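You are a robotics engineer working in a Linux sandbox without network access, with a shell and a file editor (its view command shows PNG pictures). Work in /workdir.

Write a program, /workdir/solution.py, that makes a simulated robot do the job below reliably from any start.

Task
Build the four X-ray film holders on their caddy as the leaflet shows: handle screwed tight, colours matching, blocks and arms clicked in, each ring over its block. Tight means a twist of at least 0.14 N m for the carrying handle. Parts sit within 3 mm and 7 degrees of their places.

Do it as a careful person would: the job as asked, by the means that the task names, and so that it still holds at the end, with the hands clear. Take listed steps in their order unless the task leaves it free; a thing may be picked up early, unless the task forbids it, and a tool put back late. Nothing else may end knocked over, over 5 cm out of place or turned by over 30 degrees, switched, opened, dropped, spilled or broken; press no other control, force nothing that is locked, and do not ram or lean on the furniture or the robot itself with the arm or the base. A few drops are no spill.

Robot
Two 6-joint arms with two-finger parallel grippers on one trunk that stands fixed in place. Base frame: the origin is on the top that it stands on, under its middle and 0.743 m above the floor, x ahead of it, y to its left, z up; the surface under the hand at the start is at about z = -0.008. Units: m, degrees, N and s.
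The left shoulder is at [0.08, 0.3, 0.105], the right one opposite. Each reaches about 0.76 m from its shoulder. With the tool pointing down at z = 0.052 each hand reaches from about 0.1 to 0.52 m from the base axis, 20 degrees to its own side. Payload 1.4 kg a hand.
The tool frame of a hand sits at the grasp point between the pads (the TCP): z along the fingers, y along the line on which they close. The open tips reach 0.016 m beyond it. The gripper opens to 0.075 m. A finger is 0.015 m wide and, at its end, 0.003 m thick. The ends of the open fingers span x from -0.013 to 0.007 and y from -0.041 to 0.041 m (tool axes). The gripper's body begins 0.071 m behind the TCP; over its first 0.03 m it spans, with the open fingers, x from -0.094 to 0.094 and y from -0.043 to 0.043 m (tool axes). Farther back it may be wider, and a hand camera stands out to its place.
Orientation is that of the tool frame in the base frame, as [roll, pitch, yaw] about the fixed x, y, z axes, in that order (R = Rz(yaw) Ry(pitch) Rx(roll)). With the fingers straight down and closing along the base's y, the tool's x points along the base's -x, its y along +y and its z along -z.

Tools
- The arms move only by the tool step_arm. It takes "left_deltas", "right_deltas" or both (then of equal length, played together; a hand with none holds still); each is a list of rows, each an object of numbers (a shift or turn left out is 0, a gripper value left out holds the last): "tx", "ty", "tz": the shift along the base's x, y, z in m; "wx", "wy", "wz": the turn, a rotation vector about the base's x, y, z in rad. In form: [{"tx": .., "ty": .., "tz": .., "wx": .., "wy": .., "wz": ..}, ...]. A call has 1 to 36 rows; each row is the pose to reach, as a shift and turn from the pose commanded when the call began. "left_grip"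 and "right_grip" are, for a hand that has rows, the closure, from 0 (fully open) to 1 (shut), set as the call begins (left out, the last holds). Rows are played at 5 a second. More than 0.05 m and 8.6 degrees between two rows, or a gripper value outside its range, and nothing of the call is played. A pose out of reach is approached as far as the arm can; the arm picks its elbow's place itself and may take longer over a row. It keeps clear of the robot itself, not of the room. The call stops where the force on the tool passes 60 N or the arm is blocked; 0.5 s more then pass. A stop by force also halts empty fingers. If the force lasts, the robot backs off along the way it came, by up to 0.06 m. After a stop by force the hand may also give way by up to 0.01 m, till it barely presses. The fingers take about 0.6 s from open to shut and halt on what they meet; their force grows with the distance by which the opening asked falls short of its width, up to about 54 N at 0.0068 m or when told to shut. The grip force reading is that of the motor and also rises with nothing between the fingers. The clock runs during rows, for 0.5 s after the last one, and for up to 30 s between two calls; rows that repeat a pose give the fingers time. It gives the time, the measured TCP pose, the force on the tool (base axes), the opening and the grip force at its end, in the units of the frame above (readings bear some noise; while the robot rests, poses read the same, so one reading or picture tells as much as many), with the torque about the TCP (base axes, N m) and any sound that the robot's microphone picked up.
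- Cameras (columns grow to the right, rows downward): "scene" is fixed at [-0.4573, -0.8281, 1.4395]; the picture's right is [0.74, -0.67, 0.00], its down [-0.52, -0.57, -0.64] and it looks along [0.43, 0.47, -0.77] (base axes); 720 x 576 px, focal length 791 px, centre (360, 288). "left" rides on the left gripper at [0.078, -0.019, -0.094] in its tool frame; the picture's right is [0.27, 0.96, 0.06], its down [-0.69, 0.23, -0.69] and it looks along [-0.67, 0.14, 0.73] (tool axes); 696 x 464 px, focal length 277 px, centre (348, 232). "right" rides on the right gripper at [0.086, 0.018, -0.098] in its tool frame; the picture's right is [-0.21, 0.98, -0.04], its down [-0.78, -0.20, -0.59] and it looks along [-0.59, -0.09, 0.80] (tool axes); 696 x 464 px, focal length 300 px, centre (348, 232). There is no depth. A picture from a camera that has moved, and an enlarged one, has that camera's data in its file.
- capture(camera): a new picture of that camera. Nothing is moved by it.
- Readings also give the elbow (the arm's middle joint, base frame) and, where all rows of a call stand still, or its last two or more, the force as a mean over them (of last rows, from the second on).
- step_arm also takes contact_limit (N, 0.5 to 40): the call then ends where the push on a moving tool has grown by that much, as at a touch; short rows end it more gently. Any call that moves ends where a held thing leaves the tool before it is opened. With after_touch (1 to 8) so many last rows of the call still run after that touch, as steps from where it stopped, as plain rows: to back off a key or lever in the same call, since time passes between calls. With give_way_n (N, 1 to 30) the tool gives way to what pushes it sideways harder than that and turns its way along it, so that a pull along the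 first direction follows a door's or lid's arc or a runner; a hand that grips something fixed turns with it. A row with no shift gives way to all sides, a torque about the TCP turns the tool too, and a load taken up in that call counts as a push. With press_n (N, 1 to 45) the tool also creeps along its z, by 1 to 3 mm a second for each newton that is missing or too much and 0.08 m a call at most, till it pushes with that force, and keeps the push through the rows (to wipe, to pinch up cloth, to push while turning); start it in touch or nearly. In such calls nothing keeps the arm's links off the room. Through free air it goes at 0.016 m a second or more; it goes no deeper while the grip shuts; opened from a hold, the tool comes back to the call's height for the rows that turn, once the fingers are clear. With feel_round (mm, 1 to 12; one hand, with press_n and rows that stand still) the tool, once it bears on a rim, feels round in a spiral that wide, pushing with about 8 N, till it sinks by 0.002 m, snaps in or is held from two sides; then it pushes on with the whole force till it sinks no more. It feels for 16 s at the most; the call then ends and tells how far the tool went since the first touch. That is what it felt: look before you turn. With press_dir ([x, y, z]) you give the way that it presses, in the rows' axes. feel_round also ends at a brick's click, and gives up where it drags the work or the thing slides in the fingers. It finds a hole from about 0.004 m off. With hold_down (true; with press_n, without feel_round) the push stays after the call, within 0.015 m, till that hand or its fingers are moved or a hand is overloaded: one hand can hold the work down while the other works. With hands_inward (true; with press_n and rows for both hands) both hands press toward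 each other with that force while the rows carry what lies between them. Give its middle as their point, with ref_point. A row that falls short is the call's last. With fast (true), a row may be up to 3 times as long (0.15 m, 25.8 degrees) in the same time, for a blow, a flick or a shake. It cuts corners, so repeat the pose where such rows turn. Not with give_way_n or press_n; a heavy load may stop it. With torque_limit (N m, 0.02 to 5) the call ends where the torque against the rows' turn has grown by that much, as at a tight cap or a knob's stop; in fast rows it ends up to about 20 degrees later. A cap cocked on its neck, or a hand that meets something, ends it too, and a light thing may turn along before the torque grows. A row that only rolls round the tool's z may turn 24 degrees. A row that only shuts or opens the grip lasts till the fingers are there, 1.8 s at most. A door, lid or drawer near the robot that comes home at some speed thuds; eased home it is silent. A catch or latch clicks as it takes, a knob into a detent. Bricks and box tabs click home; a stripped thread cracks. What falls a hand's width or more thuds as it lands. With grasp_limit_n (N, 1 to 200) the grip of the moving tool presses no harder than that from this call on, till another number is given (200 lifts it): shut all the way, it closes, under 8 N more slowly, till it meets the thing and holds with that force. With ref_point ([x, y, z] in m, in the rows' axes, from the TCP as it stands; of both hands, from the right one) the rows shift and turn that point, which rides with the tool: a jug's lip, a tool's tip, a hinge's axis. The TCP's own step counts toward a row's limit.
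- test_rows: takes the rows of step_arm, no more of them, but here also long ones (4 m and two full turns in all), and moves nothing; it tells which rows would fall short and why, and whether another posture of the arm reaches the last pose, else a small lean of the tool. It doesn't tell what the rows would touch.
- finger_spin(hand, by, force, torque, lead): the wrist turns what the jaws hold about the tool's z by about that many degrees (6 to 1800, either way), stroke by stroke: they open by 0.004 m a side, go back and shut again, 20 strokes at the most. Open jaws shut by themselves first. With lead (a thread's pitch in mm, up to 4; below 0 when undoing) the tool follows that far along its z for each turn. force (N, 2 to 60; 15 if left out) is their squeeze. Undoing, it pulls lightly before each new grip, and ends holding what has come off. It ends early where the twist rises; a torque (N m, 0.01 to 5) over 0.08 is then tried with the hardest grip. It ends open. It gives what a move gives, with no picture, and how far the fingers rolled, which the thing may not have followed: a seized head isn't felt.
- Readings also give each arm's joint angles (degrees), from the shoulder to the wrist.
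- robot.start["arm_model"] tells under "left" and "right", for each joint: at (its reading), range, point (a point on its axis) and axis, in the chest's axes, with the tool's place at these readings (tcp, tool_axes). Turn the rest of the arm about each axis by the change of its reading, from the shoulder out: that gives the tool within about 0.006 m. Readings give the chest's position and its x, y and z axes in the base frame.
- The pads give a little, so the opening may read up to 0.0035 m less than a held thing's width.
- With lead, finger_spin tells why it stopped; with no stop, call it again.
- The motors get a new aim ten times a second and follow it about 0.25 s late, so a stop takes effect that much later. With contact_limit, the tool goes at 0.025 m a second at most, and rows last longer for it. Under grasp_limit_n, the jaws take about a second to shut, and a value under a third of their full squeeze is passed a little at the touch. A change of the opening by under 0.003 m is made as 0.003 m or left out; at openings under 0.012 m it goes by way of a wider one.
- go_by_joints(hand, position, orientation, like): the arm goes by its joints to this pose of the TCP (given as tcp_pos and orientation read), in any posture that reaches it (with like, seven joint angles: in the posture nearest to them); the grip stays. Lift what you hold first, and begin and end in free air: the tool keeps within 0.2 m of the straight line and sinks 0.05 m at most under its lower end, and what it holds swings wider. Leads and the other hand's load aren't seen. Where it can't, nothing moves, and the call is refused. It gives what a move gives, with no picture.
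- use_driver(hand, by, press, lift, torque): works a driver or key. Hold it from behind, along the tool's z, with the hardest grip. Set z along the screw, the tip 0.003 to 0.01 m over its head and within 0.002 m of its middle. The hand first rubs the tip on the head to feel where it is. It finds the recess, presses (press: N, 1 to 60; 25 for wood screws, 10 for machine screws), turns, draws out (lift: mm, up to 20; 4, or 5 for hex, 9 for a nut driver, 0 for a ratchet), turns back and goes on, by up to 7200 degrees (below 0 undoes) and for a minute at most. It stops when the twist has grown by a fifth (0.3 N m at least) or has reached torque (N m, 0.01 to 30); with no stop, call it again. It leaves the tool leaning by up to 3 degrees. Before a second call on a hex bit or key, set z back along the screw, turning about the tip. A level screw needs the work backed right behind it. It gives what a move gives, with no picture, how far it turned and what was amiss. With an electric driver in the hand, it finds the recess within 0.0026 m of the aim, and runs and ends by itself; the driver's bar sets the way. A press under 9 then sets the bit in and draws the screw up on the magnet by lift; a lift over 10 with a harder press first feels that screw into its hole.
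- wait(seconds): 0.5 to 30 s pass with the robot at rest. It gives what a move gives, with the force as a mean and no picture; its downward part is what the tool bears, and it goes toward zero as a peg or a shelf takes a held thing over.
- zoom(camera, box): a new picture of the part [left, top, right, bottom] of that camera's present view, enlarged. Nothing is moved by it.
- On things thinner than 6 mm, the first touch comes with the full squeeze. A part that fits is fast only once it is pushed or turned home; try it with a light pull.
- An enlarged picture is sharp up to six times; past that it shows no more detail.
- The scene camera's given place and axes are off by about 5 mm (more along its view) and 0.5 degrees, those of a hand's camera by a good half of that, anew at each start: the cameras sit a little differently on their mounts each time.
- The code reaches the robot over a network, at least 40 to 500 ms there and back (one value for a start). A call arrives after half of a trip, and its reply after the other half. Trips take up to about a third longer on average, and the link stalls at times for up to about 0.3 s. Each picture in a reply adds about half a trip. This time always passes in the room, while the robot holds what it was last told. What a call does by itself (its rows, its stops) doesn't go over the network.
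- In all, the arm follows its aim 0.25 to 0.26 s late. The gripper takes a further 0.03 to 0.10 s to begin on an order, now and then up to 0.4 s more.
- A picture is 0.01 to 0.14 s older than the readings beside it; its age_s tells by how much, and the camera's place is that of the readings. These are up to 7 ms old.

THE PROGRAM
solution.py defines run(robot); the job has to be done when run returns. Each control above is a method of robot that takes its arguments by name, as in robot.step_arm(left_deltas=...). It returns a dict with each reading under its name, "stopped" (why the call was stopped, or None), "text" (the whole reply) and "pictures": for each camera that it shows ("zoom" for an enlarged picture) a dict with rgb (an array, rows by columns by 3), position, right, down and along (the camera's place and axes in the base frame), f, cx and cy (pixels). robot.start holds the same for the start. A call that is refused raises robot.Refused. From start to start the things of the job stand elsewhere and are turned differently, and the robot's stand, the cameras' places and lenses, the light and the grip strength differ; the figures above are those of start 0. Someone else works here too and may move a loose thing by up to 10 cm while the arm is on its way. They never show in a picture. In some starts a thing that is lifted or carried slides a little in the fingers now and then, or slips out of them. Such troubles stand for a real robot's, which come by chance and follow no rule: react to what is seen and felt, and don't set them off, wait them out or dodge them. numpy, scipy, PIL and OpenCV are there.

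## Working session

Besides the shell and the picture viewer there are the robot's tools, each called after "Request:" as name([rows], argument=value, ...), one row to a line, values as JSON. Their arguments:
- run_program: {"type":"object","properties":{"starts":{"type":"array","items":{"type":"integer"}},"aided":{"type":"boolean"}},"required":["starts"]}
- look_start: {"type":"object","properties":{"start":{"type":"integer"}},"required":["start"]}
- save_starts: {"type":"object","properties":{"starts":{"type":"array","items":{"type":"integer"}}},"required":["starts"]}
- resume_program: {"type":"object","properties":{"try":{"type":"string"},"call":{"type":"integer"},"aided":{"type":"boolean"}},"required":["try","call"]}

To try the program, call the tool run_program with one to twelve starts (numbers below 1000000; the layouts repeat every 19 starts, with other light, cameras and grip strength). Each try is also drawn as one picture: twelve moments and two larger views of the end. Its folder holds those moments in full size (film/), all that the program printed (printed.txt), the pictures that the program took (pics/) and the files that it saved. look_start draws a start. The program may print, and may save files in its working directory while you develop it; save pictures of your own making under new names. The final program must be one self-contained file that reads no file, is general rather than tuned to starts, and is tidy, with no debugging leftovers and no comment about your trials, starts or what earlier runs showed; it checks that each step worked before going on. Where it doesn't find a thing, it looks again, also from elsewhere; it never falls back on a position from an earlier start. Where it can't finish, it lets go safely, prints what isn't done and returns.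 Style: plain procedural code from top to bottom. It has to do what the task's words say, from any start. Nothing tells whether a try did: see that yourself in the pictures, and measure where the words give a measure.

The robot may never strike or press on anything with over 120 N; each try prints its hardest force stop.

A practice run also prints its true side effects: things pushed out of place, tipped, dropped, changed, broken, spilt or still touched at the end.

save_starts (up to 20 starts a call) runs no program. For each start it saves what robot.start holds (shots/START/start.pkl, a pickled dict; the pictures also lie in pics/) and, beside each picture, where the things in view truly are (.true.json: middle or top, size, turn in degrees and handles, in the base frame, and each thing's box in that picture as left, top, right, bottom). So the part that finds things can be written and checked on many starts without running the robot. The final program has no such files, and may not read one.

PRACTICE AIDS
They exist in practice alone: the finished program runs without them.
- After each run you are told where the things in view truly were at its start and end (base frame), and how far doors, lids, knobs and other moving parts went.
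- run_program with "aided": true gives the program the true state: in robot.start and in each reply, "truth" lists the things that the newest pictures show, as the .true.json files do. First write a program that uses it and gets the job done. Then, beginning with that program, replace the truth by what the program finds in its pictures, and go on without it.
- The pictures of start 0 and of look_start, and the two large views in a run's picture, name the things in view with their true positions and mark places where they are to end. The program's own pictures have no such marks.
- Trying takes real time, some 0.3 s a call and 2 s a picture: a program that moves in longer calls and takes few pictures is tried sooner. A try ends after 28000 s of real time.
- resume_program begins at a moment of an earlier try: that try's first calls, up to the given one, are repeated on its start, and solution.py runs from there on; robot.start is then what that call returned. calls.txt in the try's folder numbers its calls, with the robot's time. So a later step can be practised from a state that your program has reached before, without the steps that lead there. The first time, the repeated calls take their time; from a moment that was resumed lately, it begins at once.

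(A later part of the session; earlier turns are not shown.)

```bash
cd /workdir/dev; wc -l src/*.py
```

```text
    81 src/00_head.py
    91 src/10_kin.py
    51 src/20_shape.py
   120 src/25_models.py
   165 src/30_vision.py
   130 src/40_room.py
   139 src/50_motion.py
   125 src/60_look.py
    74 src/65_calib.py
   228 src/70_find.py
   136 src/75_start.py
   213 src/80_plan.py
    78 src/85_touch.py
   120 src/88_check.py
   123 src/90_steps.py
    56 src/92_screw.py
   138 src/95_main.py
  2068 total
```

```bash
cd /workdir/dev; cat src/00_head.py src/10_kin.py src/20_shape.py src/25_models.py
```

```text
"""Builds the four X-ray film holders on their caddy, in the order of the leaflet."""
import itertools
import re

import cv2
import numpy as np
from scipy.optimize import least_squares
from scipy.spatial import ConvexHull
from scipy.spatial.transform import Rotation

HANDS = ("left", "right")
OTHER = {"left": "right", "right": "left"}
ORDER = ("handle", "green block", "red block", "yellow block", "blue block", "yellow arm", "blue arm", "green arm", "red arm",
         "yellow ring", "blue ring", "green ring", "red ring")
MM = 0.001
DEG = np.pi / 180
X, Y, Z = np.eye(3)

DICE = np.random.default_rng(0)
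S = {}          # state of the run: the robot, its last reply, both arms and the things seen


class Setback(Exception):
    """A step did not work; the part has to be looked for and tried anew."""


# ---------------------------------------------------------------- poses

def unit(v):
    return v / np.linalg.norm(v, axis=-1, keepdims=True)


def pose(p=(0, 0, 0), R=np.eye(3)):
    p, R = np.asarray(p, float), np.asarray(R, float)
    T = np.zeros(np.broadcast_shapes(p.shape[:-1], R.shape[:-2]) + (4, 4))
    T[..., :3, :3], T[..., :3, 3], T[..., 3, 3] = R, p, 1
    return T


def turn(axis, angle):
    """Pose (or stack of poses) that turns about a unit axis through the origin."""
    a = np.asarray(angle, float)[..., None, None]
    K = np.zeros((4, 4))
    K[:3, :3] = [[0, -axis[2], axis[1]], [axis[2], 0, -axis[0]], [-axis[1], axis[0], 0]]
    return np.eye(4) + np.sin(a) * K + (1 - np.cos(a)) * (K @ K)


def inv(T):
    Rt = np.swapaxes(T[..., :3, :3], -1, -2)
    return pose(-(Rt @ T[..., :3, 3:])[..., 0], Rt)


def place(T, points):
    """Points given in the frame T, in the frame that T is given in."""
    points = np.asarray(points, float)
    if points.ndim == 1:
        return T[..., :3, :3] @ points + T[..., :3, 3]
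    return points @ np.swapaxes(T[..., :3, :3], -1, -2) + T[..., None, :3, 3]


def nudged(T, d):
    """T shifted by d[:3] and turned about its own origin by the rotation vector d[3:]."""
    d = np.asarray(d, float)
    return pose(T[..., :3, 3] + d[..., :3], Rotation.from_rotvec(d[..., 3:]).as_matrix() @ T[..., :3, :3])


def offset(T, origin):
    """The nudge that takes origin to T."""
    R = T[..., :3, :3] @ np.swapaxes(origin[..., :3, :3], -1, -2)
    w = Rotation.from_matrix(R.reshape(-1, 3, 3)).as_rotvec().reshape(R.shape[:-1])
    return np.concatenate([T[..., :3, 3] - origin[..., :3, 3], w], -1)


def raised(T, height):
    return pose(np.multiply.outer(height, Z)) @ T


def norm(v):
    return np.linalg.norm(v, axis=-1)


# ---------------------------------------------------------------- kinematics

SHOULDER_OUT, UPPER_ARM, FOREARM, WRIST_LINK = 0.02, 0.264, (0.245, 0, 0.06), 0.074
WRIST_IN_TOOL = np.array([-0.044, 0, -0.1663])
HAND_MIDDLE = np.array([-0.04, 0, -0.11])
LINKS = [pose(p) for p in ((0, 0, 0), (SHOULDER_OUT, 0, 0), (0, 0, UPPER_ARM), FOREARM,
                           (WRIST_LINK, 0, 0), (0, 0, 0))]
AXES = (Z, Y, Y, Y, Z, X)
FLANGE = turn(Y, 90 * DEG) @ pose(-WRIST_IN_TOOL)
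WEIGHT_PLAY = np.array([0, 0, 0, 0.1, 0.17, 0]) * DEG
BACKLASH = np.array([0.14, 0.03, 0, 0.01, 0.04, 0.02]) * DEG
USED_JOINTS = [0, 1, 3, 4, 5, 6]


def angles_of(hand, degrees):
    """Joint readings as right-handed angles about AXES."""
    s = -1 if hand == "left" else 1
    used = np.asarray(degrees, float)[..., USED_JOINTS]
    return (used - [0, 0, 90, 0, 90, 0]) * [s, 1, 1, 1, -s, s] * DEG


def link_frames(hand, q):
    """The frames of the six links and of the tool."""
    frames, T = [], S[hand]["base"]
    for i in range(6):
        T = T @ LINKS[i] @ turn(AXES[i], q[..., i])
        frames.append(T)
    return frames + [T @ FLANGE]


def forward(hand, q):
    return link_frames(hand, q)[-1]


def inverse(hand, T):
    """Elbow-up joint angles for tool poses; NaN where the arm is too short."""
    T = inv(S[hand]["base"]) @ T
    w = place(T, WRIST_IN_TOOL)
    q1 = np.arctan2(w[..., 1], w[..., 0])
    R = (turn(Z, -q1) @ T @ inv(FLANGE))[..., :3, :3]
    pitch = np.arctan2(-R[..., 2, 0], R[..., 0, 0])
    pitch = np.where(pitch < -2, pitch + 2 * np.pi, pitch)
    q5 = np.arcsin(np.clip(R[..., 1, 0], -1, 1))
    q6 = np.arctan2(-R[..., 1, 2], R[..., 1, 1])
    r = np.hypot(w[..., 0], w[..., 1]) - SHOULDER_OUT - WRIST_LINK * np.cos(pitch)
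    z = w[..., 2] + WRIST_LINK * np.sin(pitch)
    fore, kink = norm(FOREARM), np.arctan2(FOREARM[0], FOREARM[2])
    cosine = (r * r + z * z - UPPER_ARM ** 2 - fore ** 2) / (2 * UPPER_ARM * fore)
    bend = np.arccos(np.where(np.abs(cosine) < 1, cosine, np.nan))
    q2 = np.arctan2(r, z) - np.arctan2(fore * np.sin(bend), UPPER_ARM + fore * np.cos(bend))
    q3 = bend - kink
    return np.stack([q1, q2, q3, pitch - q2 - q3, q5, q6], -1)


def joint_room(hand, q):
    """How far the joints are from their ends; negative where a posture can't be taken."""
    low, high = S[hand]["limits"]
    return np.nan_to_num(np.minimum(q - low, high - q).min(-1), nan=-1.0)


def jacobian(hand, q):
    frames = link_frames(hand, q)
    tcp = frames[-1][..., :3, 3]
    axes = [F[..., :3, :3] @ a for F, a in zip(frames, AXES)]
    return np.stack([np.concatenate([np.cross(a, tcp - F[..., :3, 3]), a], -1)
                     for F, a in zip(frames, axes)], -1)


def pose_as_read(hand, motors):
    """The tool's pose as the robot itself reckons it."""
    return S[hand]["nominal base"] @ inv(S[hand]["base"]) @ forward(hand, motors)


def read_joints(hand, reply):
    """The motors' angles, sharpened with the finer reading of the tool's position."""
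    q = angles_of(hand, reply[hand + "_joint angles"])
    R = Rotation.from_euler("xyz", reply[hand + "_orientation"], degrees=True).as_matrix()
    weight = np.repeat([0.1 * DEG / (0.1 * MM), 1], 3)
    A = jacobian(hand, q) * weight[:, None]
    b = offset(pose(reply[hand + "_tcp_pos"], R), pose_as_read(hand, q)) * weight
    return q + np.linalg.solve(A.T @ A + np.eye(6), A.T @ b)


def slip(hand, q):
    """How far the joints differ from their motors: by fixed offsets, and by give and play under the arm's weight."""
    frames = link_frames(hand, q)
    middle = place(frames[-1], HAND_MIDDLE)
    levers = np.stack([np.cross(F[..., :3, :3] @ a, middle - F[..., :3, 3])[..., 2] for F, a in zip(frames, AXES)], -1)
    return S[hand]["offsets"] + S[hand]["give"] * levers - WEIGHT_PLAY * np.tanh(levers / 0.01)


# ---------------------------------------------------------------- shapes

def box(xs, ys, zs, radius=0.0):
    """Corner points of a box, with its edges rounded by the radius."""
    corners = np.array(list(itertools.product(xs, ys, zs)), float)
    inward = np.sign(corners.mean(0) - corners) * radius * (2 - np.sqrt(2))
    return np.unique(np.concatenate([corners + inward * (1 - axis) for axis in (X, Y, Z)]), axis=0)


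def lathe(profile, sides=24):
    """Points of a body of revolution about z, from (radius, z) pairs."""
    a = np.arange(sides) * 2 * np.pi / sides
    return np.concatenate([np.c_[r * np.cos(a), r * np.sin(a), np.full(sides, z)] for r, z in profile])


def shape(solids, scale, spacing=1.2 * MM):
    """A body made of convex solids, each (tone, points in mm): its faces and points along its edges."""
    planes, samples = [], []
    for index, (_, points) in enumerate(solids):
        hull = ConvexHull(np.asarray(points, float))
        faces = hull.equations
        planes.append(faces[np.unique(faces.round(5) + 0.0, axis=0, return_index=True)[1]] * [1, 1, 1, scale * MM])
        for i, k in np.ndindex(hull.neighbors.shape):
            j = hull.neighbors[i, k]
            if i < j and faces[i, :3] @ faces[j, :3] < 0.9999:
                a, b = hull.points[np.delete(hull.simplices[i], k)] * scale * MM
                count = int(np.clip(round(norm(b - a) / spacing), 1, 40))
                samples += [np.r_[a + (b - a) * (n + 0.5) / count, unit(b - a), faces[i, :3], faces[j, :3], index]
                            for n in range(count)]
    samples = np.array(samples)
    corners = [np.asarray(points, float) * scale * MM for _, points in solids]
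    low, high = np.array([c.min(0) for c in corners]), np.array([c.max(0) for c in corners])
    middle = (low.min(0) + high.max(0)) / 2
    return dict(tones=np.array([tone for tone, _ in solids]), corners=corners, points=np.concatenate(corners),
                planes=np.concatenate(planes), first=np.cumsum([0] + [len(p) for p in planes[:-1]]),
                at=samples[:, :3], along=samples[:, 3:6], normals=samples[:, 6:12].reshape(-1, 2, 3),
                owner=samples[:, 12].astype(int), low=low, high=high, middle=middle,
                radius=norm(np.concatenate(corners) - middle).max())


def ray_entry(body, eye, targets, swell=0.0):
    """Where the rays from eye (0) to targets (1) enter each solid of the body; inf where they miss it."""
    normals = body["planes"][:, :3]
    height = normals @ eye + body["planes"][:, 3] - swell
    rate = (targets - eye) @ normals.T
    t = -height / np.where(np.abs(rate) < 1e-12, 1e-12, rate)
    enter = np.maximum.reduceat(np.where(rate <= -1e-12, t, 0), body["first"], axis=1)
    leave = np.minimum.reduceat(np.where(rate > -1e-12, t, np.inf), body["first"], axis=1)
    return np.where(enter < leave, enter, np.inf)


# ---------------------------------------------------------------- the kit and the robot, in mm

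BLOCK_FOOT = {"green": (42, 34), "red": (36, 46), "yellow": (32, 42), "blue": (40, 26)}
CORNER = {"green": (-1, -1), "red": (-1, 1), "yellow": (1, -1), "blue": (1, 1)}
POCKET_AT = np.array([47.0, 55.0])
POST_OUT, POST_TOP, CRANK, COLLAR_TOP, ROD_TOP, PEG = 9.0, 32.0, 38.0, 50.0, 95.0, 13.0
CADDY_THICK, BOARD_THICK, STAND_HIGH, STUD_HIGH = 15.0, 8.0, 15.0, 11.0
BOARD_AT = (0.0, -28.0)
STANDS_AT = ((30.3, 212.3), (100.3, 212.3), (45.3, -281.5), (110.3, -281.5))
PIN_AT = (60.5, 151.5)
# Sections of a finger: z, back and front x, inner and outer y counted from the jaw's face.
FINGER = np.array([(12.8, -4.3, 7.2, -0.7, 1.9), (-12.9, -26.8, 7.1, -0.2, 6.5), (-37.1, -45.4, 7.2, 1.5, 16.5),
                   (-49.1, -62, 7.2, 1.6, 21.5)])


def block_solids(colour):
    x, y = np.array(BLOCK_FOOT[colour]) / 2
    return [(colour, box((-x, x), (-y, y), (0, 4))),
            (colour, box((POST_OUT - 6.5, POST_OUT + 6.5), (-10, 10), (1, POST_TOP - 0.4), 0.4))]


def square(x, half, zs, radius=0.0):
    return box((x - half, x + half), (-half, half), zs, radius)


def arm_solids(colour):
    return [(colour, box((-7, 7), (-8, 8), (0, 16), 1.8)),
            (colour, square(CRANK, 5.5, (COLLAR_TOP - 5, COLLAR_TOP), 1.2)),
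            ("steel", box((6, CRANK), (-2.5, 2.5), (0, 5))),
            ("steel", np.r_[square(CRANK, 2.5, (0, ROD_TOP - 4)), square(CRANK, 1.15, (ROD_TOP,))]),
            ("steel", np.r_[square(0, 2.5, (1, 2.5 - PEG)), square(0, 1.2, (-PEG,))])]


def ring_solids(colour):
    middle, angles = -POST_OUT - CRANK, np.linspace(0, 2 * np.pi, 33)
    wall = [[(middle + r * np.cos(a), r * np.sin(a), z) for r in (28, 34) for a in pair for z in (0, 5)]
            for pair in zip(angles, angles[1:])]
    return [(colour, points) for points in [square(0, 6.9, (0, 13.7)), box((middle + 32, -6), (-6, 6), (0, 5))] + wall]


def handle_solids():
    return [("steel", lathe([(11, 0), (11, 3.5), (7.5, 9.4)], 96)), ("steel", lathe([(5.2, 8), (5.2, 116)])),
            ("dark", lathe([(12, 115.5), (14, 117.5), (14, 130), (12, 132)]))]


def caddy_solids():
    arc = np.linspace(0, np.pi / 2, 4)
    plate = [(sx * (70 + r * np.cos(a)), sy * (85 + r * np.sin(a)), z) for sx, sy in CORNER.values() for a in arc
             for r, z in ((18.5, 0), (20, -1.5), (20, -11), (18.5, -12.5))]
    solids = [("white", plate), ("steel", lathe([(3, 0), (3, STUD_HIGH - 1), (2.5, STUD_HIGH)], 12))]
    rim = [(0, 0), (2.8, 0), (2.8, 4.8), (1.4, 4.8), (0, 1.1)]
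    for colour, corner in CORNER.items():
        y, x = np.array(BLOCK_FOOT[colour]) / 2 + 0.6
        middle = np.r_[POCKET_AT * corner, 0]
        for side in (1, -1):
            solids.append((colour, middle + [(end * (x + 2.8), side * (y + u), z) for u, z in rim for end in (1, -1)]))
            solids.append((colour, middle + [(side * (x + u), end * y, z) for u, z in rim for end in (1, -1)]))
    return solids


def stand_solids():
    return [("white", box((-14, 52), (-12, 12), (-STAND_HIGH, 0))), ("steel", square(0, 2.9, (-0.01, 0.01)))]


def finger_solids(opening):
    sections = [[box((back, front), (side * (opening / 2 + inner), side * (opening / 2 + outer)), (z,))
                 for z, back, front, inner, outer in FINGER] for side in (1, -1)]
    return ([("dark", np.r_[a, b]) for finger in sections for a, b in zip(finger, finger[1:])]
            + [("unseen", box((-95, 9), (side * opening / 2, side * (opening / 2 + 29)), (-70, -47))) for side in (1, -1)]
            + [("unseen", box((-93, 12), (-48, 48), (-90, -59)))])


def bulk(*boxes):
    """A body that only matters as something in the way."""
    return shape([("unseen", box(*b)) for b in boxes], 1.0, 1.0)


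LINK_BULK = {1: bulk(((-40, 40), (-45, 45), (-40, 304))), 2: bulk(((-40, 280), (-38, 38), (20, 100))),
             3: bulk(((-35, 110), (-40, 40), (-35, 95))),
             6: bulk(((-95, 12), (-66, 66), (-90, 12)), ((-76, -12), (-32, 32), (-195, -90)),
                     ((-12, 104), (-35, 35), (-128, -78)))}


def beads(first, last, count):
    """A row of balls: x, y, z, radius."""
    return np.linspace(first, last, count) * MM


LINK_BALLS = {1: beads((0, 0, 170, 40), (0, 0, 264, 50), 3), 2: beads((20, 0, 55, 42), (245, 0, 60, 42), 7),
              3: np.r_[beads((74, 0, 0, 36), (74, 0, 62, 38), 3), beads((30, 0, 45, 40), (30, 0, 45, 40), 1)]}


def hand_balls(hand, opening):
    """Balls that fill the gripper and its camera, in the tool's frame."""
    rows = []
    for z, count in ((10, 3), (5, 3), (0, 4), (-6, 4), (-13, 4), (-21, 4), (-31, 4), (-42, 4)):
        back, front, inner, outer = (np.interp(-z, -FINGER[:, 0], column) for column in FINGER[:, 1:].T)
        y, r = opening / MM / 2 + (inner + outer) / 2, (outer - inner) / 2
        rows += [beads((back + r, side * y, z, r), (front - 0.8 * r, side * y, z, r), count) for side in (1, -1)]
    for side in (1, -1):
        y = side * (opening / MM / 2 + 13)
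        rows += [beads((-82, y, -59, 12), (-3, y, -57, 12), 6), beads((-77, side * 29, -73, 16), (-8, side * 29, -73, 16), 4)]
    lens = S[hand]["mount"][:3, 3] / MM - 9 * S[hand]["mount"][:3, 2]
    rows += [beads((-77, 0, -74, 16), (-8, 0, -74, 16), 4), beads((-44, 0, -100, 32), (-44, 0, -166, 34), 3),
             beads((-5, 0, -120, 14), (*lens[:2] - [8, 0], -118, 12), 6), beads((*lens, 18), (*lens, 18), 1)]
    return np.concatenate(rows)


def body_balls(body):
    """Balls along the edges of a body's solids."""
    rows = []
    for low, high in zip(body["low"], body["high"]):
        r = min((high - low).min() / 2, 5 * MM)
        counts = np.where(high - low < 12 * MM, 1, np.ceil((high - low - 2 * r) / (9 * MM)) + 1).astype(int)
        grid = [np.linspace(a + r, b - r, n) if n > 1 else [(a + b) / 2] for a, b, n in zip(low, high, counts)]
        r = max([r] + list((high - low)[counts == 1] / 2))
        rows += [(*p, r) for p in itertools.product(*grid)]
    return np.array(rows)
```

```bash
cd /workdir/dev; cat src/30_vision.py src/40_room.py src/50_motion.py
```

```text
# ---------------------------------------------------------------- pictures

HUES = {"red": 0, "yellow": 48, "green": 130, "blue": 218}


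def prepared(shot, camera):
    """A picture with its camera's pose, brightness and colour coordinates."""
    rgb = cv2.GaussianBlur(shot["rgb"].astype(np.float32), (0, 0), 0.9)
    few = rgb[::6, ::6].reshape(-1, 3)
    plain = few[np.ptp(few, axis=1) < 0.35 * few.max(1)]
    if len(plain) > 100:
        rgb *= (plain.mean() / plain.mean(0)) ** 0.7
    r, g, b = cv2.split(rgb)
    layers = cv2.merge([r - (g + b) / 2, (g - b) * 0.866, np.maximum(np.maximum(r, g), b), (r + g + b) / 3])
    return dict(layers=layers, camera=camera, f=shot["f"], centre=np.array([shot["cx"], shot["cy"]]) - 0.5,
                size=np.array(rgb.shape[1::-1]))


def colour_of(layers, hue):
    """Chroma along a hue, and the saturation of that hue alone."""
    c, s = np.cos(hue * DEG), np.sin(hue * DEG)
    chroma = layers[..., 0] * c + layers[..., 1] * s
    astray = np.abs(layers[..., 1] * c - layers[..., 0] * s)
    pure = chroma - 2.5 * np.maximum(astray - 0.3 * chroma, 0)
    return chroma, np.maximum(pure, 0) / (layers[..., 2] + 8)


def project(picture, points):
    """Pixels and depths of points."""
    local = place(inv(picture["camera"]), points)
    depth = np.maximum(local[..., 2], 1e-4)
    return local[..., :2] / depth[..., None] * picture["f"] + picture["centre"], depth


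def in_frame(picture, pixels, border=0):
    return ((pixels >= border) & (pixels <= picture["size"] - 1 - border)).all(-1)


def sight_line(picture, pixels):
    flat = (np.asarray(pixels, float) - picture["centre"]) / picture["f"]
    return unit(np.concatenate([flat, np.ones_like(flat[..., :1])], -1)) @ picture["camera"][:3, :3].T


def sample(image, pixels):
    pixels = pixels.astype(np.float32)
    return cv2.remap(image, pixels[..., 0], pixels[..., 1], cv2.INTER_LINEAR, borderMode=cv2.BORDER_REPLICATE)


def hidden(eye, points, screens, tones=None):
    """Which points lie behind one of the screens (body, pose, swell), or before one of their own tone."""
    covered = np.zeros(len(points), bool)
    rays = points - eye
    reach = norm(rays)
    for body, T, swell in screens:
        aside = norm(np.cross(rays, place(T, body["middle"]) - eye)) / reach
        near = np.flatnonzero(~covered & (aside < body["radius"] + 2 * swell))
        if len(near):
            back = inv(T)
            entry = ray_entry(body, place(back, eye), place(back, points[near]), swell)
            blocked = entry < (1 - (1.5 * MM + swell) / reach[near])[:, None]
            if tones is not None:
                blocked |= np.isfinite(entry) & (tones[near, None] == body["tones"])
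            covered[near] = blocked.any(1)
    return covered


def outline(picture, body, T, screens, most=500):
    """The body's edge points that the picture shows: indices, outward directions, which are creases."""
    eye = picture["camera"][:3, 3]
    rays = unit(body["at"] - place(inv(T), eye))
    facing = -np.einsum("nkc,nc->nk", body["normals"], rays)
    tones = body["tones"][body["owner"]]
    sharp = np.einsum("nc,nc->n", body["normals"][:, 0], body["normals"][:, 1]) < 0.3
    crease = (facing.min(1) > 0.15) & sharp & (tones == "steel")
    index = np.flatnonzero(((facing[:, 0] * facing[:, 1] < 0) | crease) & (tones != "unseen"))
    index = index[in_frame(picture, project(picture, place(T, body["at"][index]))[0], 3)]
    index = index[::len(index) // most + 1]
    outward = unit(np.cross(body["along"][index], rays[index]))
    outward *= np.where(np.einsum("nc,nc->n", outward, body["normals"][index].sum(1)) < 0, -1, 1)[:, None]
    beside = place(T, body["at"][index] + 0.4 * MM * outward)
    seen = ~hidden(eye, beside, [(body, T, 0.0)] + screens, np.where(crease[index], "", tones[index]))
    return index[seen], outward[seen], crease[index[seen]]


def edge_profiles(picture, body, T, screens, reach, coloured_only=False):
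    """Along the normal of each visible edge point, how much the picture looks like that edge."""
    index, outward, crease = outline(picture, body, T, screens)
    tones = body["tones"][body["owner"][index]]
    hue = np.array([HUES.get(tone, -1) for tone in tones], float)
    if coloured_only and (hue >= 0).sum() > 12:
        index, outward, crease, tones, hue = (a[hue >= 0] for a in (index, outward, crease, tones, hue))
    if len(index) < 6:
        return None
    points = body["at"][index]
    pixels, depth = project(picture, place(T, points))
    tangent = project(picture, place(T, points + 1e-4 * body["along"][index]))[0] - pixels
    normal = unit(tangent[:, ::-1] * [1, -1] + 1e-12)
    away = project(picture, place(T, points + 1e-4 * outward))[0] - pixels
    normal *= np.where((normal * away).sum(1) < 0, -1, 1)[:, None]
    grain = np.median(depth) / picture["f"]
    half = int(np.clip(reach / grain, 3, 70))
    steps = np.arange(-half - 3, half + 4)
    strip = pixels[:, None] + steps[:, None] * normal[:, None]
    sideways = normal[:, None, ::-1] * [1.5, -1.5]
    layers = sum(sample(picture["layers"], strip + k * sideways) for k in (-1, 0, 1)) / 3
    chroma, purity = colour_of(layers, hue[:, None])
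    chroma_drop = np.maximum(chroma[:, 2:-4] - chroma[:, 4:-2], 0)
    inner, outer = purity[:, :-6], purity[:, 6:]
    border = np.clip((inner - 1.3 * outer - 0.02) / 0.15, 0, 1) * np.clip((inner - 0.08) / 0.14, 0, 1)
    change = layers[:, 2:-4] - layers[:, 4:-2]
    contrast = np.where((tones == "white")[:, None], np.maximum(change[..., 3], 0),
                        norm(change * [0.5, 0.5, 0, 1]))
    slope = np.where(hue[:, None] >= 0, chroma_drop, contrast)
    strength = np.where(hue[:, None] >= 0, border * slope / (slope + 6), slope ** 2 / (slope ** 2 + 25))
    before, here, after = slope[:, :-2], slope[:, 1:-1], slope[:, 2:]
    peak = (here >= before) & (here > after)
    where = steps[4:-4] + 0.5 * (after - before) / np.where(peak, 2 * here - before - after, np.inf)
    return dict(picture=picture, points=points, pixels=pixels, normal=normal, where=where, grain=grain, half=half,
                strength=strength[:, 1:-1] * peak, tones=tones, crease=crease, owner=body["owner"][index])


def edge_errors(edges, T, width):
    """Each edge point's distance in pixels from its likeliest edge, its weight, and its slopes by a nudge."""
    picture = edges["picture"]
    points = place(T, edges["points"])
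    pixels, depth = project(picture, points)
    gaps = edges["where"] - ((pixels - edges["pixels"]) * edges["normal"]).sum(1)[:, None]
    merit = edges["strength"] / (1 + (gaps / width) ** 2) ** 2
    best = (np.arange(len(gaps)), merit.argmax(1))
    lean = -((pixels - picture["centre"]) * edges["normal"]).sum(1)
    slope = np.c_[edges["normal"] * picture["f"], lean] / depth[:, None] @ picture["camera"][:3, :3].T
    return gaps[best], merit[best], np.c_[slope, np.cross(points - T[:3, 3], slope)]


def fit(views, body, T, reach, doubt, prior=None):
    """Moves a body until its edges lie on those in the views, each a picture and its screens.

    doubt gives how far the pose may lie from the prior, as six nudges. Returns the pose, the
    share of the outline that was found, and the information that the pictures hold on the pose."""
    prior = T if prior is None else prior
    stiffness = np.diag(1 / np.asarray(doubt, float) ** 2)
    reaches = [reach]
    while reaches[-1] > 1.0 * MM:
        reaches.append(reaches[-1] * 0.6)
    for reach in reaches + [reaches[-1]]:
        found = [edge_profiles(picture, body, T, screens, reach, reach > 2.5 * MM) for picture, screens in views]
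        found = [edges for edges in found if edges]
        if not found:
            return T, 0.0, np.zeros((6, 6))
        for narrowing in (1.0, 0.7, 0.5, 0.35):
            information, pull = np.zeros((6, 6)), np.zeros(6)
            for edges in found:
                width = max(edges["half"] * narrowing, 1.3)
                gap, weight, slope = edge_errors(edges, T, width)
                weight = weight / (1.5 + 0.5 * width) ** 2
                information += slope.T @ (slope * weight[:, None])
                pull += slope.T @ (gap * weight)
            T = nudged(T, np.linalg.solve(information + stiffness, pull - stiffness @ offset(T, prior)))
    hits = []
    for edges in found:
        gap, weight, _ = edge_errors(edges, T, max(2.0, 0.5 * MM / edges["grain"]))
        hits.append(weight[~edges["crease"]] > 0.15)
    return T, np.concatenate(hits).mean(), information


# ---------------------------------------------------------------- the room

FAR = 30 * MM           # gaps are not told apart beyond this
TRAVEL_GAP = 10 * MM


def add_thing(name, body, T, **facts):
    S["things"][name] = dict(name=name, body=body, T=T, **facts)
    return S["things"][name]


def arm_bulk(hand, q=None):
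    frames = link_frames(hand, S[hand]["q"] if q is None else q)
    return [(body, frames[k]) for k, body in LINK_BULK.items()]


def standing(skip=()):
    """Body and pose of everything whose place is known."""
    return [(t["body"], t["T"]) for t in S["things"].values() if t["T"] is not None and t["name"] not in skip]


def gaps_to(obstacles, centres, radii):
    """The least gap between each set of balls and the obstacles."""
    least = np.full(len(centres), FAR)
    flat, radii = centres.reshape(-1, 3), np.broadcast_to(radii, centres.shape[:2]).ravel()
    order = np.argsort(flat[:, 2] - radii)
    flat, radii, owner = flat[order], radii[order], order // centres.shape[1]
    bottoms = flat[:, 2] - radii
    for body, T in obstacles:
        count = np.searchsorted(bottoms, place(T, body["points"])[:, 2].max() + FAR)
        apart = flat[:count] - place(T, body["middle"])
        near = np.flatnonzero(np.einsum("nc,nc->n", apart, apart) < (body["radius"] + radii[:count] + FAR) ** 2)
        if len(near):
            local = place(inv(T), flat[near]).astype(np.float32)
            gap = np.full(len(near), np.inf)
            for low, high in zip(body["low"].astype(np.float32), body["high"].astype(np.float32)):
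                out = np.maximum(low - local, local - high)
                beyond = np.maximum(out, 0)
                deepest = np.maximum(np.maximum(out[:, 0], out[:, 1]), out[:, 2])
                gap = np.minimum(gap, np.sqrt(np.einsum("nc,nc->n", beyond, beyond)) + np.minimum(deepest, 0))
            np.minimum.at(least, owner[near], gap - radii[near])
    return least


def tool_balls(hand, opening, load=None):
    """The hand's balls, the larger the farther they lie from the fingertips, and those of a load (body, pose)."""
    balls = hand_balls(hand, opening)
    balls[:, 3] += 0.03 * norm(balls[:, :3] - 0.01 * Z)
    if load is not None:
        carried = body_balls(load[0])
        balls = np.r_[balls, np.c_[place(load[1], carried[:, :3]), carried[:, 3] + 5 * MM]]
    return balls


def clearance(hand, q, balls, obstacles):
    """For each posture, the least gap between the arm and the obstacles or its own upper arm."""
    if len(q) > 500:
        return np.concatenate([clearance(hand, q[i:i + 500], balls, obstacles) for i in range(0, len(q), 500)])
    frames = link_frames(hand, q)
    parts = [(k, b + [0, 0, 0, 8 * MM]) for k, b in LINK_BALLS.items()] + [(6, balls)]
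    centres = np.concatenate([place(frames[k], b[:, :3]) for k, b in parts], 1)
    gaps = gaps_to(obstacles, centres, np.concatenate([b[:, 3] for _, b in parts]))
    by_arm = place(inv(frames[1]) @ frames[6], balls[:, :3])
    by_arm[..., 2] -= np.clip(by_arm[..., 2], -0.1, UPPER_ARM)
    return np.minimum(gaps, (norm(by_arm) - balls[:, 3]).min(-1, initial=1) - 0.05)


def postures(hand, T):
    """Joint angles for tool poses, and how much room each leaves to the joints' ends and to a straight elbow."""
    q = inverse(hand, T)
    return q, joint_room(hand, q - S[hand]["offsets"])


def effort(a, b):
    """About the seconds that a move between two postures takes."""
    return norm((a - b) * [2.2, 2.0, 1.6, 1.4, 1.4, 1.3])


def floor_under(points, skip=()):
    """The height of the table, the board or the caddy under each point."""
    height = np.full(len(points), -1.0)
    for name in {"table", "board", "caddy"} - set(skip):
        body, T = S["things"][name]["body"], S["things"][name]["T"]
        local = place(inv(T), points)[:, :2]
        over = ((local > body["low"][0, :2]) & (local < body["high"][0, :2])).all(1)
        height = np.where(over, np.maximum(height, T[2, 3]), height)
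    return height


def route(hand, goal, balls, obstacles):
    """Postures to pass on a clear way to the goal, or None."""
    start = S[hand]["q"]
    ends = np.minimum(clearance(hand, np.array([start, goal]), balls, obstacles) - 1.5 * MM, TRAVEL_GAP)

    def clear(a, b):
        a, b = np.broadcast_arrays(np.atleast_2d(a), np.atleast_2d(b))
        good = np.ones(len(a), bool)
        for spacing in (0.5, 0.07):
            legs = [np.linspace(a[i], b[i], int(effort(a[i], b[i]) / spacing) + 3)[1:-1] for i in np.flatnonzero(good)]
            if legs:
                q, leg = np.concatenate(legs), np.repeat(np.flatnonzero(good), [len(l) for l in legs])
                need = np.minimum(ends[0] + 0.02 * effort(q, start), ends[1] + 0.02 * effort(q, goal))
                good[leg[clearance(hand, q, balls, obstacles) < np.minimum(need, TRAVEL_GAP + 4 * MM)]] = False
        return good

    if clear(start, goal)[0]:
        return [goal]
    trees = [[[start]], [[goal]]]
    for spread in (0.15, 0.3, 0.15, 0.5, 0.3, 0.7):
        for tree, other in (trees, trees[::-1]):
            stems = [tree[i] for i in DICE.integers(len(tree), size=60)]
            roots = np.array([stem[-1] for stem in stems])
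            lifted = inverse(hand, raised(forward(hand, roots), DICE.uniform(0.01, 0.1, 60)))
            lifted = np.where(np.isnan(lifted).any(1, keepdims=True), roots - [0, 0.1, 0.1, 0.15, 0, 0], lifted)
            pull = DICE.uniform(-0.5, 0.8, (60, 1)).clip(0) * (other[0][0] - roots)
            tips = lifted + pull + spread * DICE.uniform(0, 1, (60, 1)) * DICE.normal([0, -0.5, -0.5, -0.5, 0, 0], 1, (60, 6))
            usable = np.flatnonzero(joint_room(hand, tips - S[hand]["offsets"]) > 0)[:30]
            tree += [stems[i] + [tips[i]] for i in usable[clear(roots[usable], tips[usable])]]
        ways = [a + b[::-1] for a in trees[0] for b in trees[1]]
        joints = [(a[-1], b[-1]) for a in trees[0] for b in trees[1]]
        lengths = np.array([effort(np.array(w[1:]), np.array(w[:-1])).sum() + 0.2 * len(w) for w in ways])
        order = np.argsort(lengths * DICE.uniform(1, 1 + spread, len(ways)))
        for batch in (order[:12], order[12:60]):
            if len(batch):
                open_ways = batch[clear(*np.array([joints[i] for i in batch]).swapaxes(0, 1))]
                if len(open_ways):
                    return ways[min(open_ways, key=lambda i: lengths[i])][1:]
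    return None


# ---------------------------------------------------------------- moving

FULL_OPENING = 0.075


def listen(reply):
    S["clicked"] |= any(word in (reply.get("heard") or "") for word in ("snap", "click"))
    return reply


def read_arms(reply):
    S["reply"] = listen(reply)
    for hand in HANDS:
        arm = S[hand]
        arm["motors"] = read_joints(hand, reply)
        arm["q"] = arm["motors"] + slip(hand, arm["motors"]) - BACKLASH * arm["heading"]
        arm["opening"] = reply[hand + "_opening"]


def tool_pose(hand):
    return forward(hand, S[hand]["q"])


def hold_still(hand):
    """Sets the command to where the arm is. Rows count from the command, so it has to be known."""
    arm, reply = S[hand], S["reply"]
    arm["command"] = arm["motors"]
    try:
        read_arms(S["robot"].go_by_joints(hand=hand, position=reply[hand + "_tcp_pos"],
                                          orientation=reply[hand + "_orientation"], like=reply[hand + "_joint angles"]))
        arm["adrift"] = bool(S["reply"]["stopped"])
    except S["robot"].Refused:
        arm["adrift"] = True


def play(hand, path, opening=None, **options):
    """Plays postures as rows. Tells whether they were played to their end."""
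    arm = S[hand]
    path = np.array(path)
    path = np.r_[[arm["command"]], np.clip(path - slip(hand, path - slip(hand, path)), *arm["ends"])]
    moves = offset(pose_as_read(hand, path[1:]), pose_as_read(hand, path[:-1]))
    splits = np.maximum(norm(moves[:, :3]) / 0.045, norm(moves[:, 3:]) / (8.2 * DEG)).astype(int)
    path = np.concatenate([np.linspace(a, b, n + 2 + (n > 1))[1:] for a, b, n in zip(path, path[1:], splits)])
    if opening is not None:
        options[hand + "_grip"] = float(np.clip(1 - opening / FULL_OPENING, 0, 1))
    for first in range(0, len(path), 36):
        piece = path[first:first + 36]
        rows = offset(pose_as_read(hand, piece), pose_as_read(hand, arm["command"]))
        for step in np.diff(np.r_[[arm["command"]], piece], axis=0):
            arm["heading"] = np.clip(arm["heading"] + step / (0.5 * DEG), -1, 1)
        options[hand + "_deltas"] = [dict(zip(("tx", "ty", "tz", "wx", "wy", "wz"), row)) for row in rows.tolist()]
        read_arms(S["robot"].step_arm(**options))
        arm["command"] = piece[-1]
        if S["reply"]["stopped"] or re.search(r"out of reach.*\b%d \(row" % len(piece), S["reply"]["text"]):
            hold_still(hand)
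            return False
    return True


def commanded(hand):
    return S[hand]["command"] + slip(hand, S[hand]["command"])


def paced(hand, corners, step):
    """Postures along a way from the commanded one, slowing toward each corner."""
    path, a = [], commanded(hand)
    for b in corners:
        fine = np.linspace(a, b, 41)
        T = forward(hand, fine)
        moves = offset(T[1:], T[:-1])
        load = np.maximum(norm(moves[:, :3]) / step, norm(moves[:, 3:]) / (8 * DEG))
        load = np.r_[0, np.cumsum(np.maximum(load, np.abs(b - a).max() / 40 / (10 * DEG)))]
        marks = np.linspace(0, load[-1], int(load[-1]) + 2)[1:]
        marks = np.r_[0.4 * marks[0], marks[:-1], marks[-1] - 0.3 * marks[0], marks[-1]]
        path += [a + (b - a) * share for share in np.interp(marks, load, np.linspace(0, 1, 41))]
        a = b
    return path


def play_in_air(hand, path, opening=None):
    """Plays postures on which the arm is to touch nothing, so that the joints keep close behind their commands."""
    played = play(hand, path, opening)
    behind = (S[hand]["command"] - S[hand]["motors"]) / DEG
    if S[hand]["adrift"] or np.abs(behind).max() > 4 or behind[1] + behind[2] > 3.4:
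        played &= S[hand]["adrift"]
        hold_still(hand)
    if not played:
        raise Setback("the %s arm did not get where it was sent" % hand)


def moving_balls(hand, opening=None):
    held = S[hand]["held"]
    return tool_balls(hand, S[hand]["opening"] if opening is None else opening, held and (held["body"], held["in_hand"]))


def in_the_way(hand, skip=()):
    return standing(skip) + arm_bulk(OTHER[hand])


def way_out(T):
    """The direction in which the fingers leave a grasp: upward, along the pads."""
    return unit(Z - T[..., :3, 1] * T[..., 2:3, 1] * 0.999)


def back_off(hand, balls, least=0.0):
    """Lifts a hand, as far as it can, by the least height or until the balls on it have room. Tells whether they have."""
    T, heights = tool_pose(hand), np.arange(0, least + 5 * MM if least else 0.105, 6 * MM)
    q, room = postures(hand, pose(np.outer(heights, Z if S[hand]["held"] else way_out(T))) @ T)
    passing, gaps = (clearance(hand, np.nan_to_num(q), b, in_the_way(hand)) for b in (moving_balls(hand), balls))
    open_way = ((room > -DEG) & (passing > min(passing[0] - 3 * MM, 0))).cumprod()
    best = np.argmax(open_way + (heights if least else np.minimum(gaps, TRAVEL_GAP) - 0.03 * heights))
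    if best:
        play(hand, q[:best + 1])
    return gaps[best] > 3 * MM


def travel(hand, goal, opening=None):
    """Goes to a posture through free air, and sets the fingers on the way."""
    openings = [None] if opening is None else np.linspace(S[hand]["opening"], opening, 3)
    balls = np.concatenate([moving_balls(hand, between) for between in openings])
    cramped = not back_off(hand, balls) and opening is not None
    corners = None if cramped else route(hand, goal, balls, in_the_way(hand))
    if corners is None and effort(goal, resting_posture(hand)) > 0:
        park(hand)
        corners = route(hand, goal, balls, in_the_way(hand))
    if corners is None:
        raise Setback("no clear way for the %s arm" % hand)
    play_in_air(hand, paced(hand, corners, 0.035), opening)


def resting_posture(hand):
    return np.array([0.3 * np.sign(S[hand]["base"][1, 3]), -0.15, -0.15, 1.1, 0, 0])


def park(hand):
    if effort(S[hand]["q"], resting_posture(hand)) > 0.4:
        travel(hand, resting_posture(hand))
```

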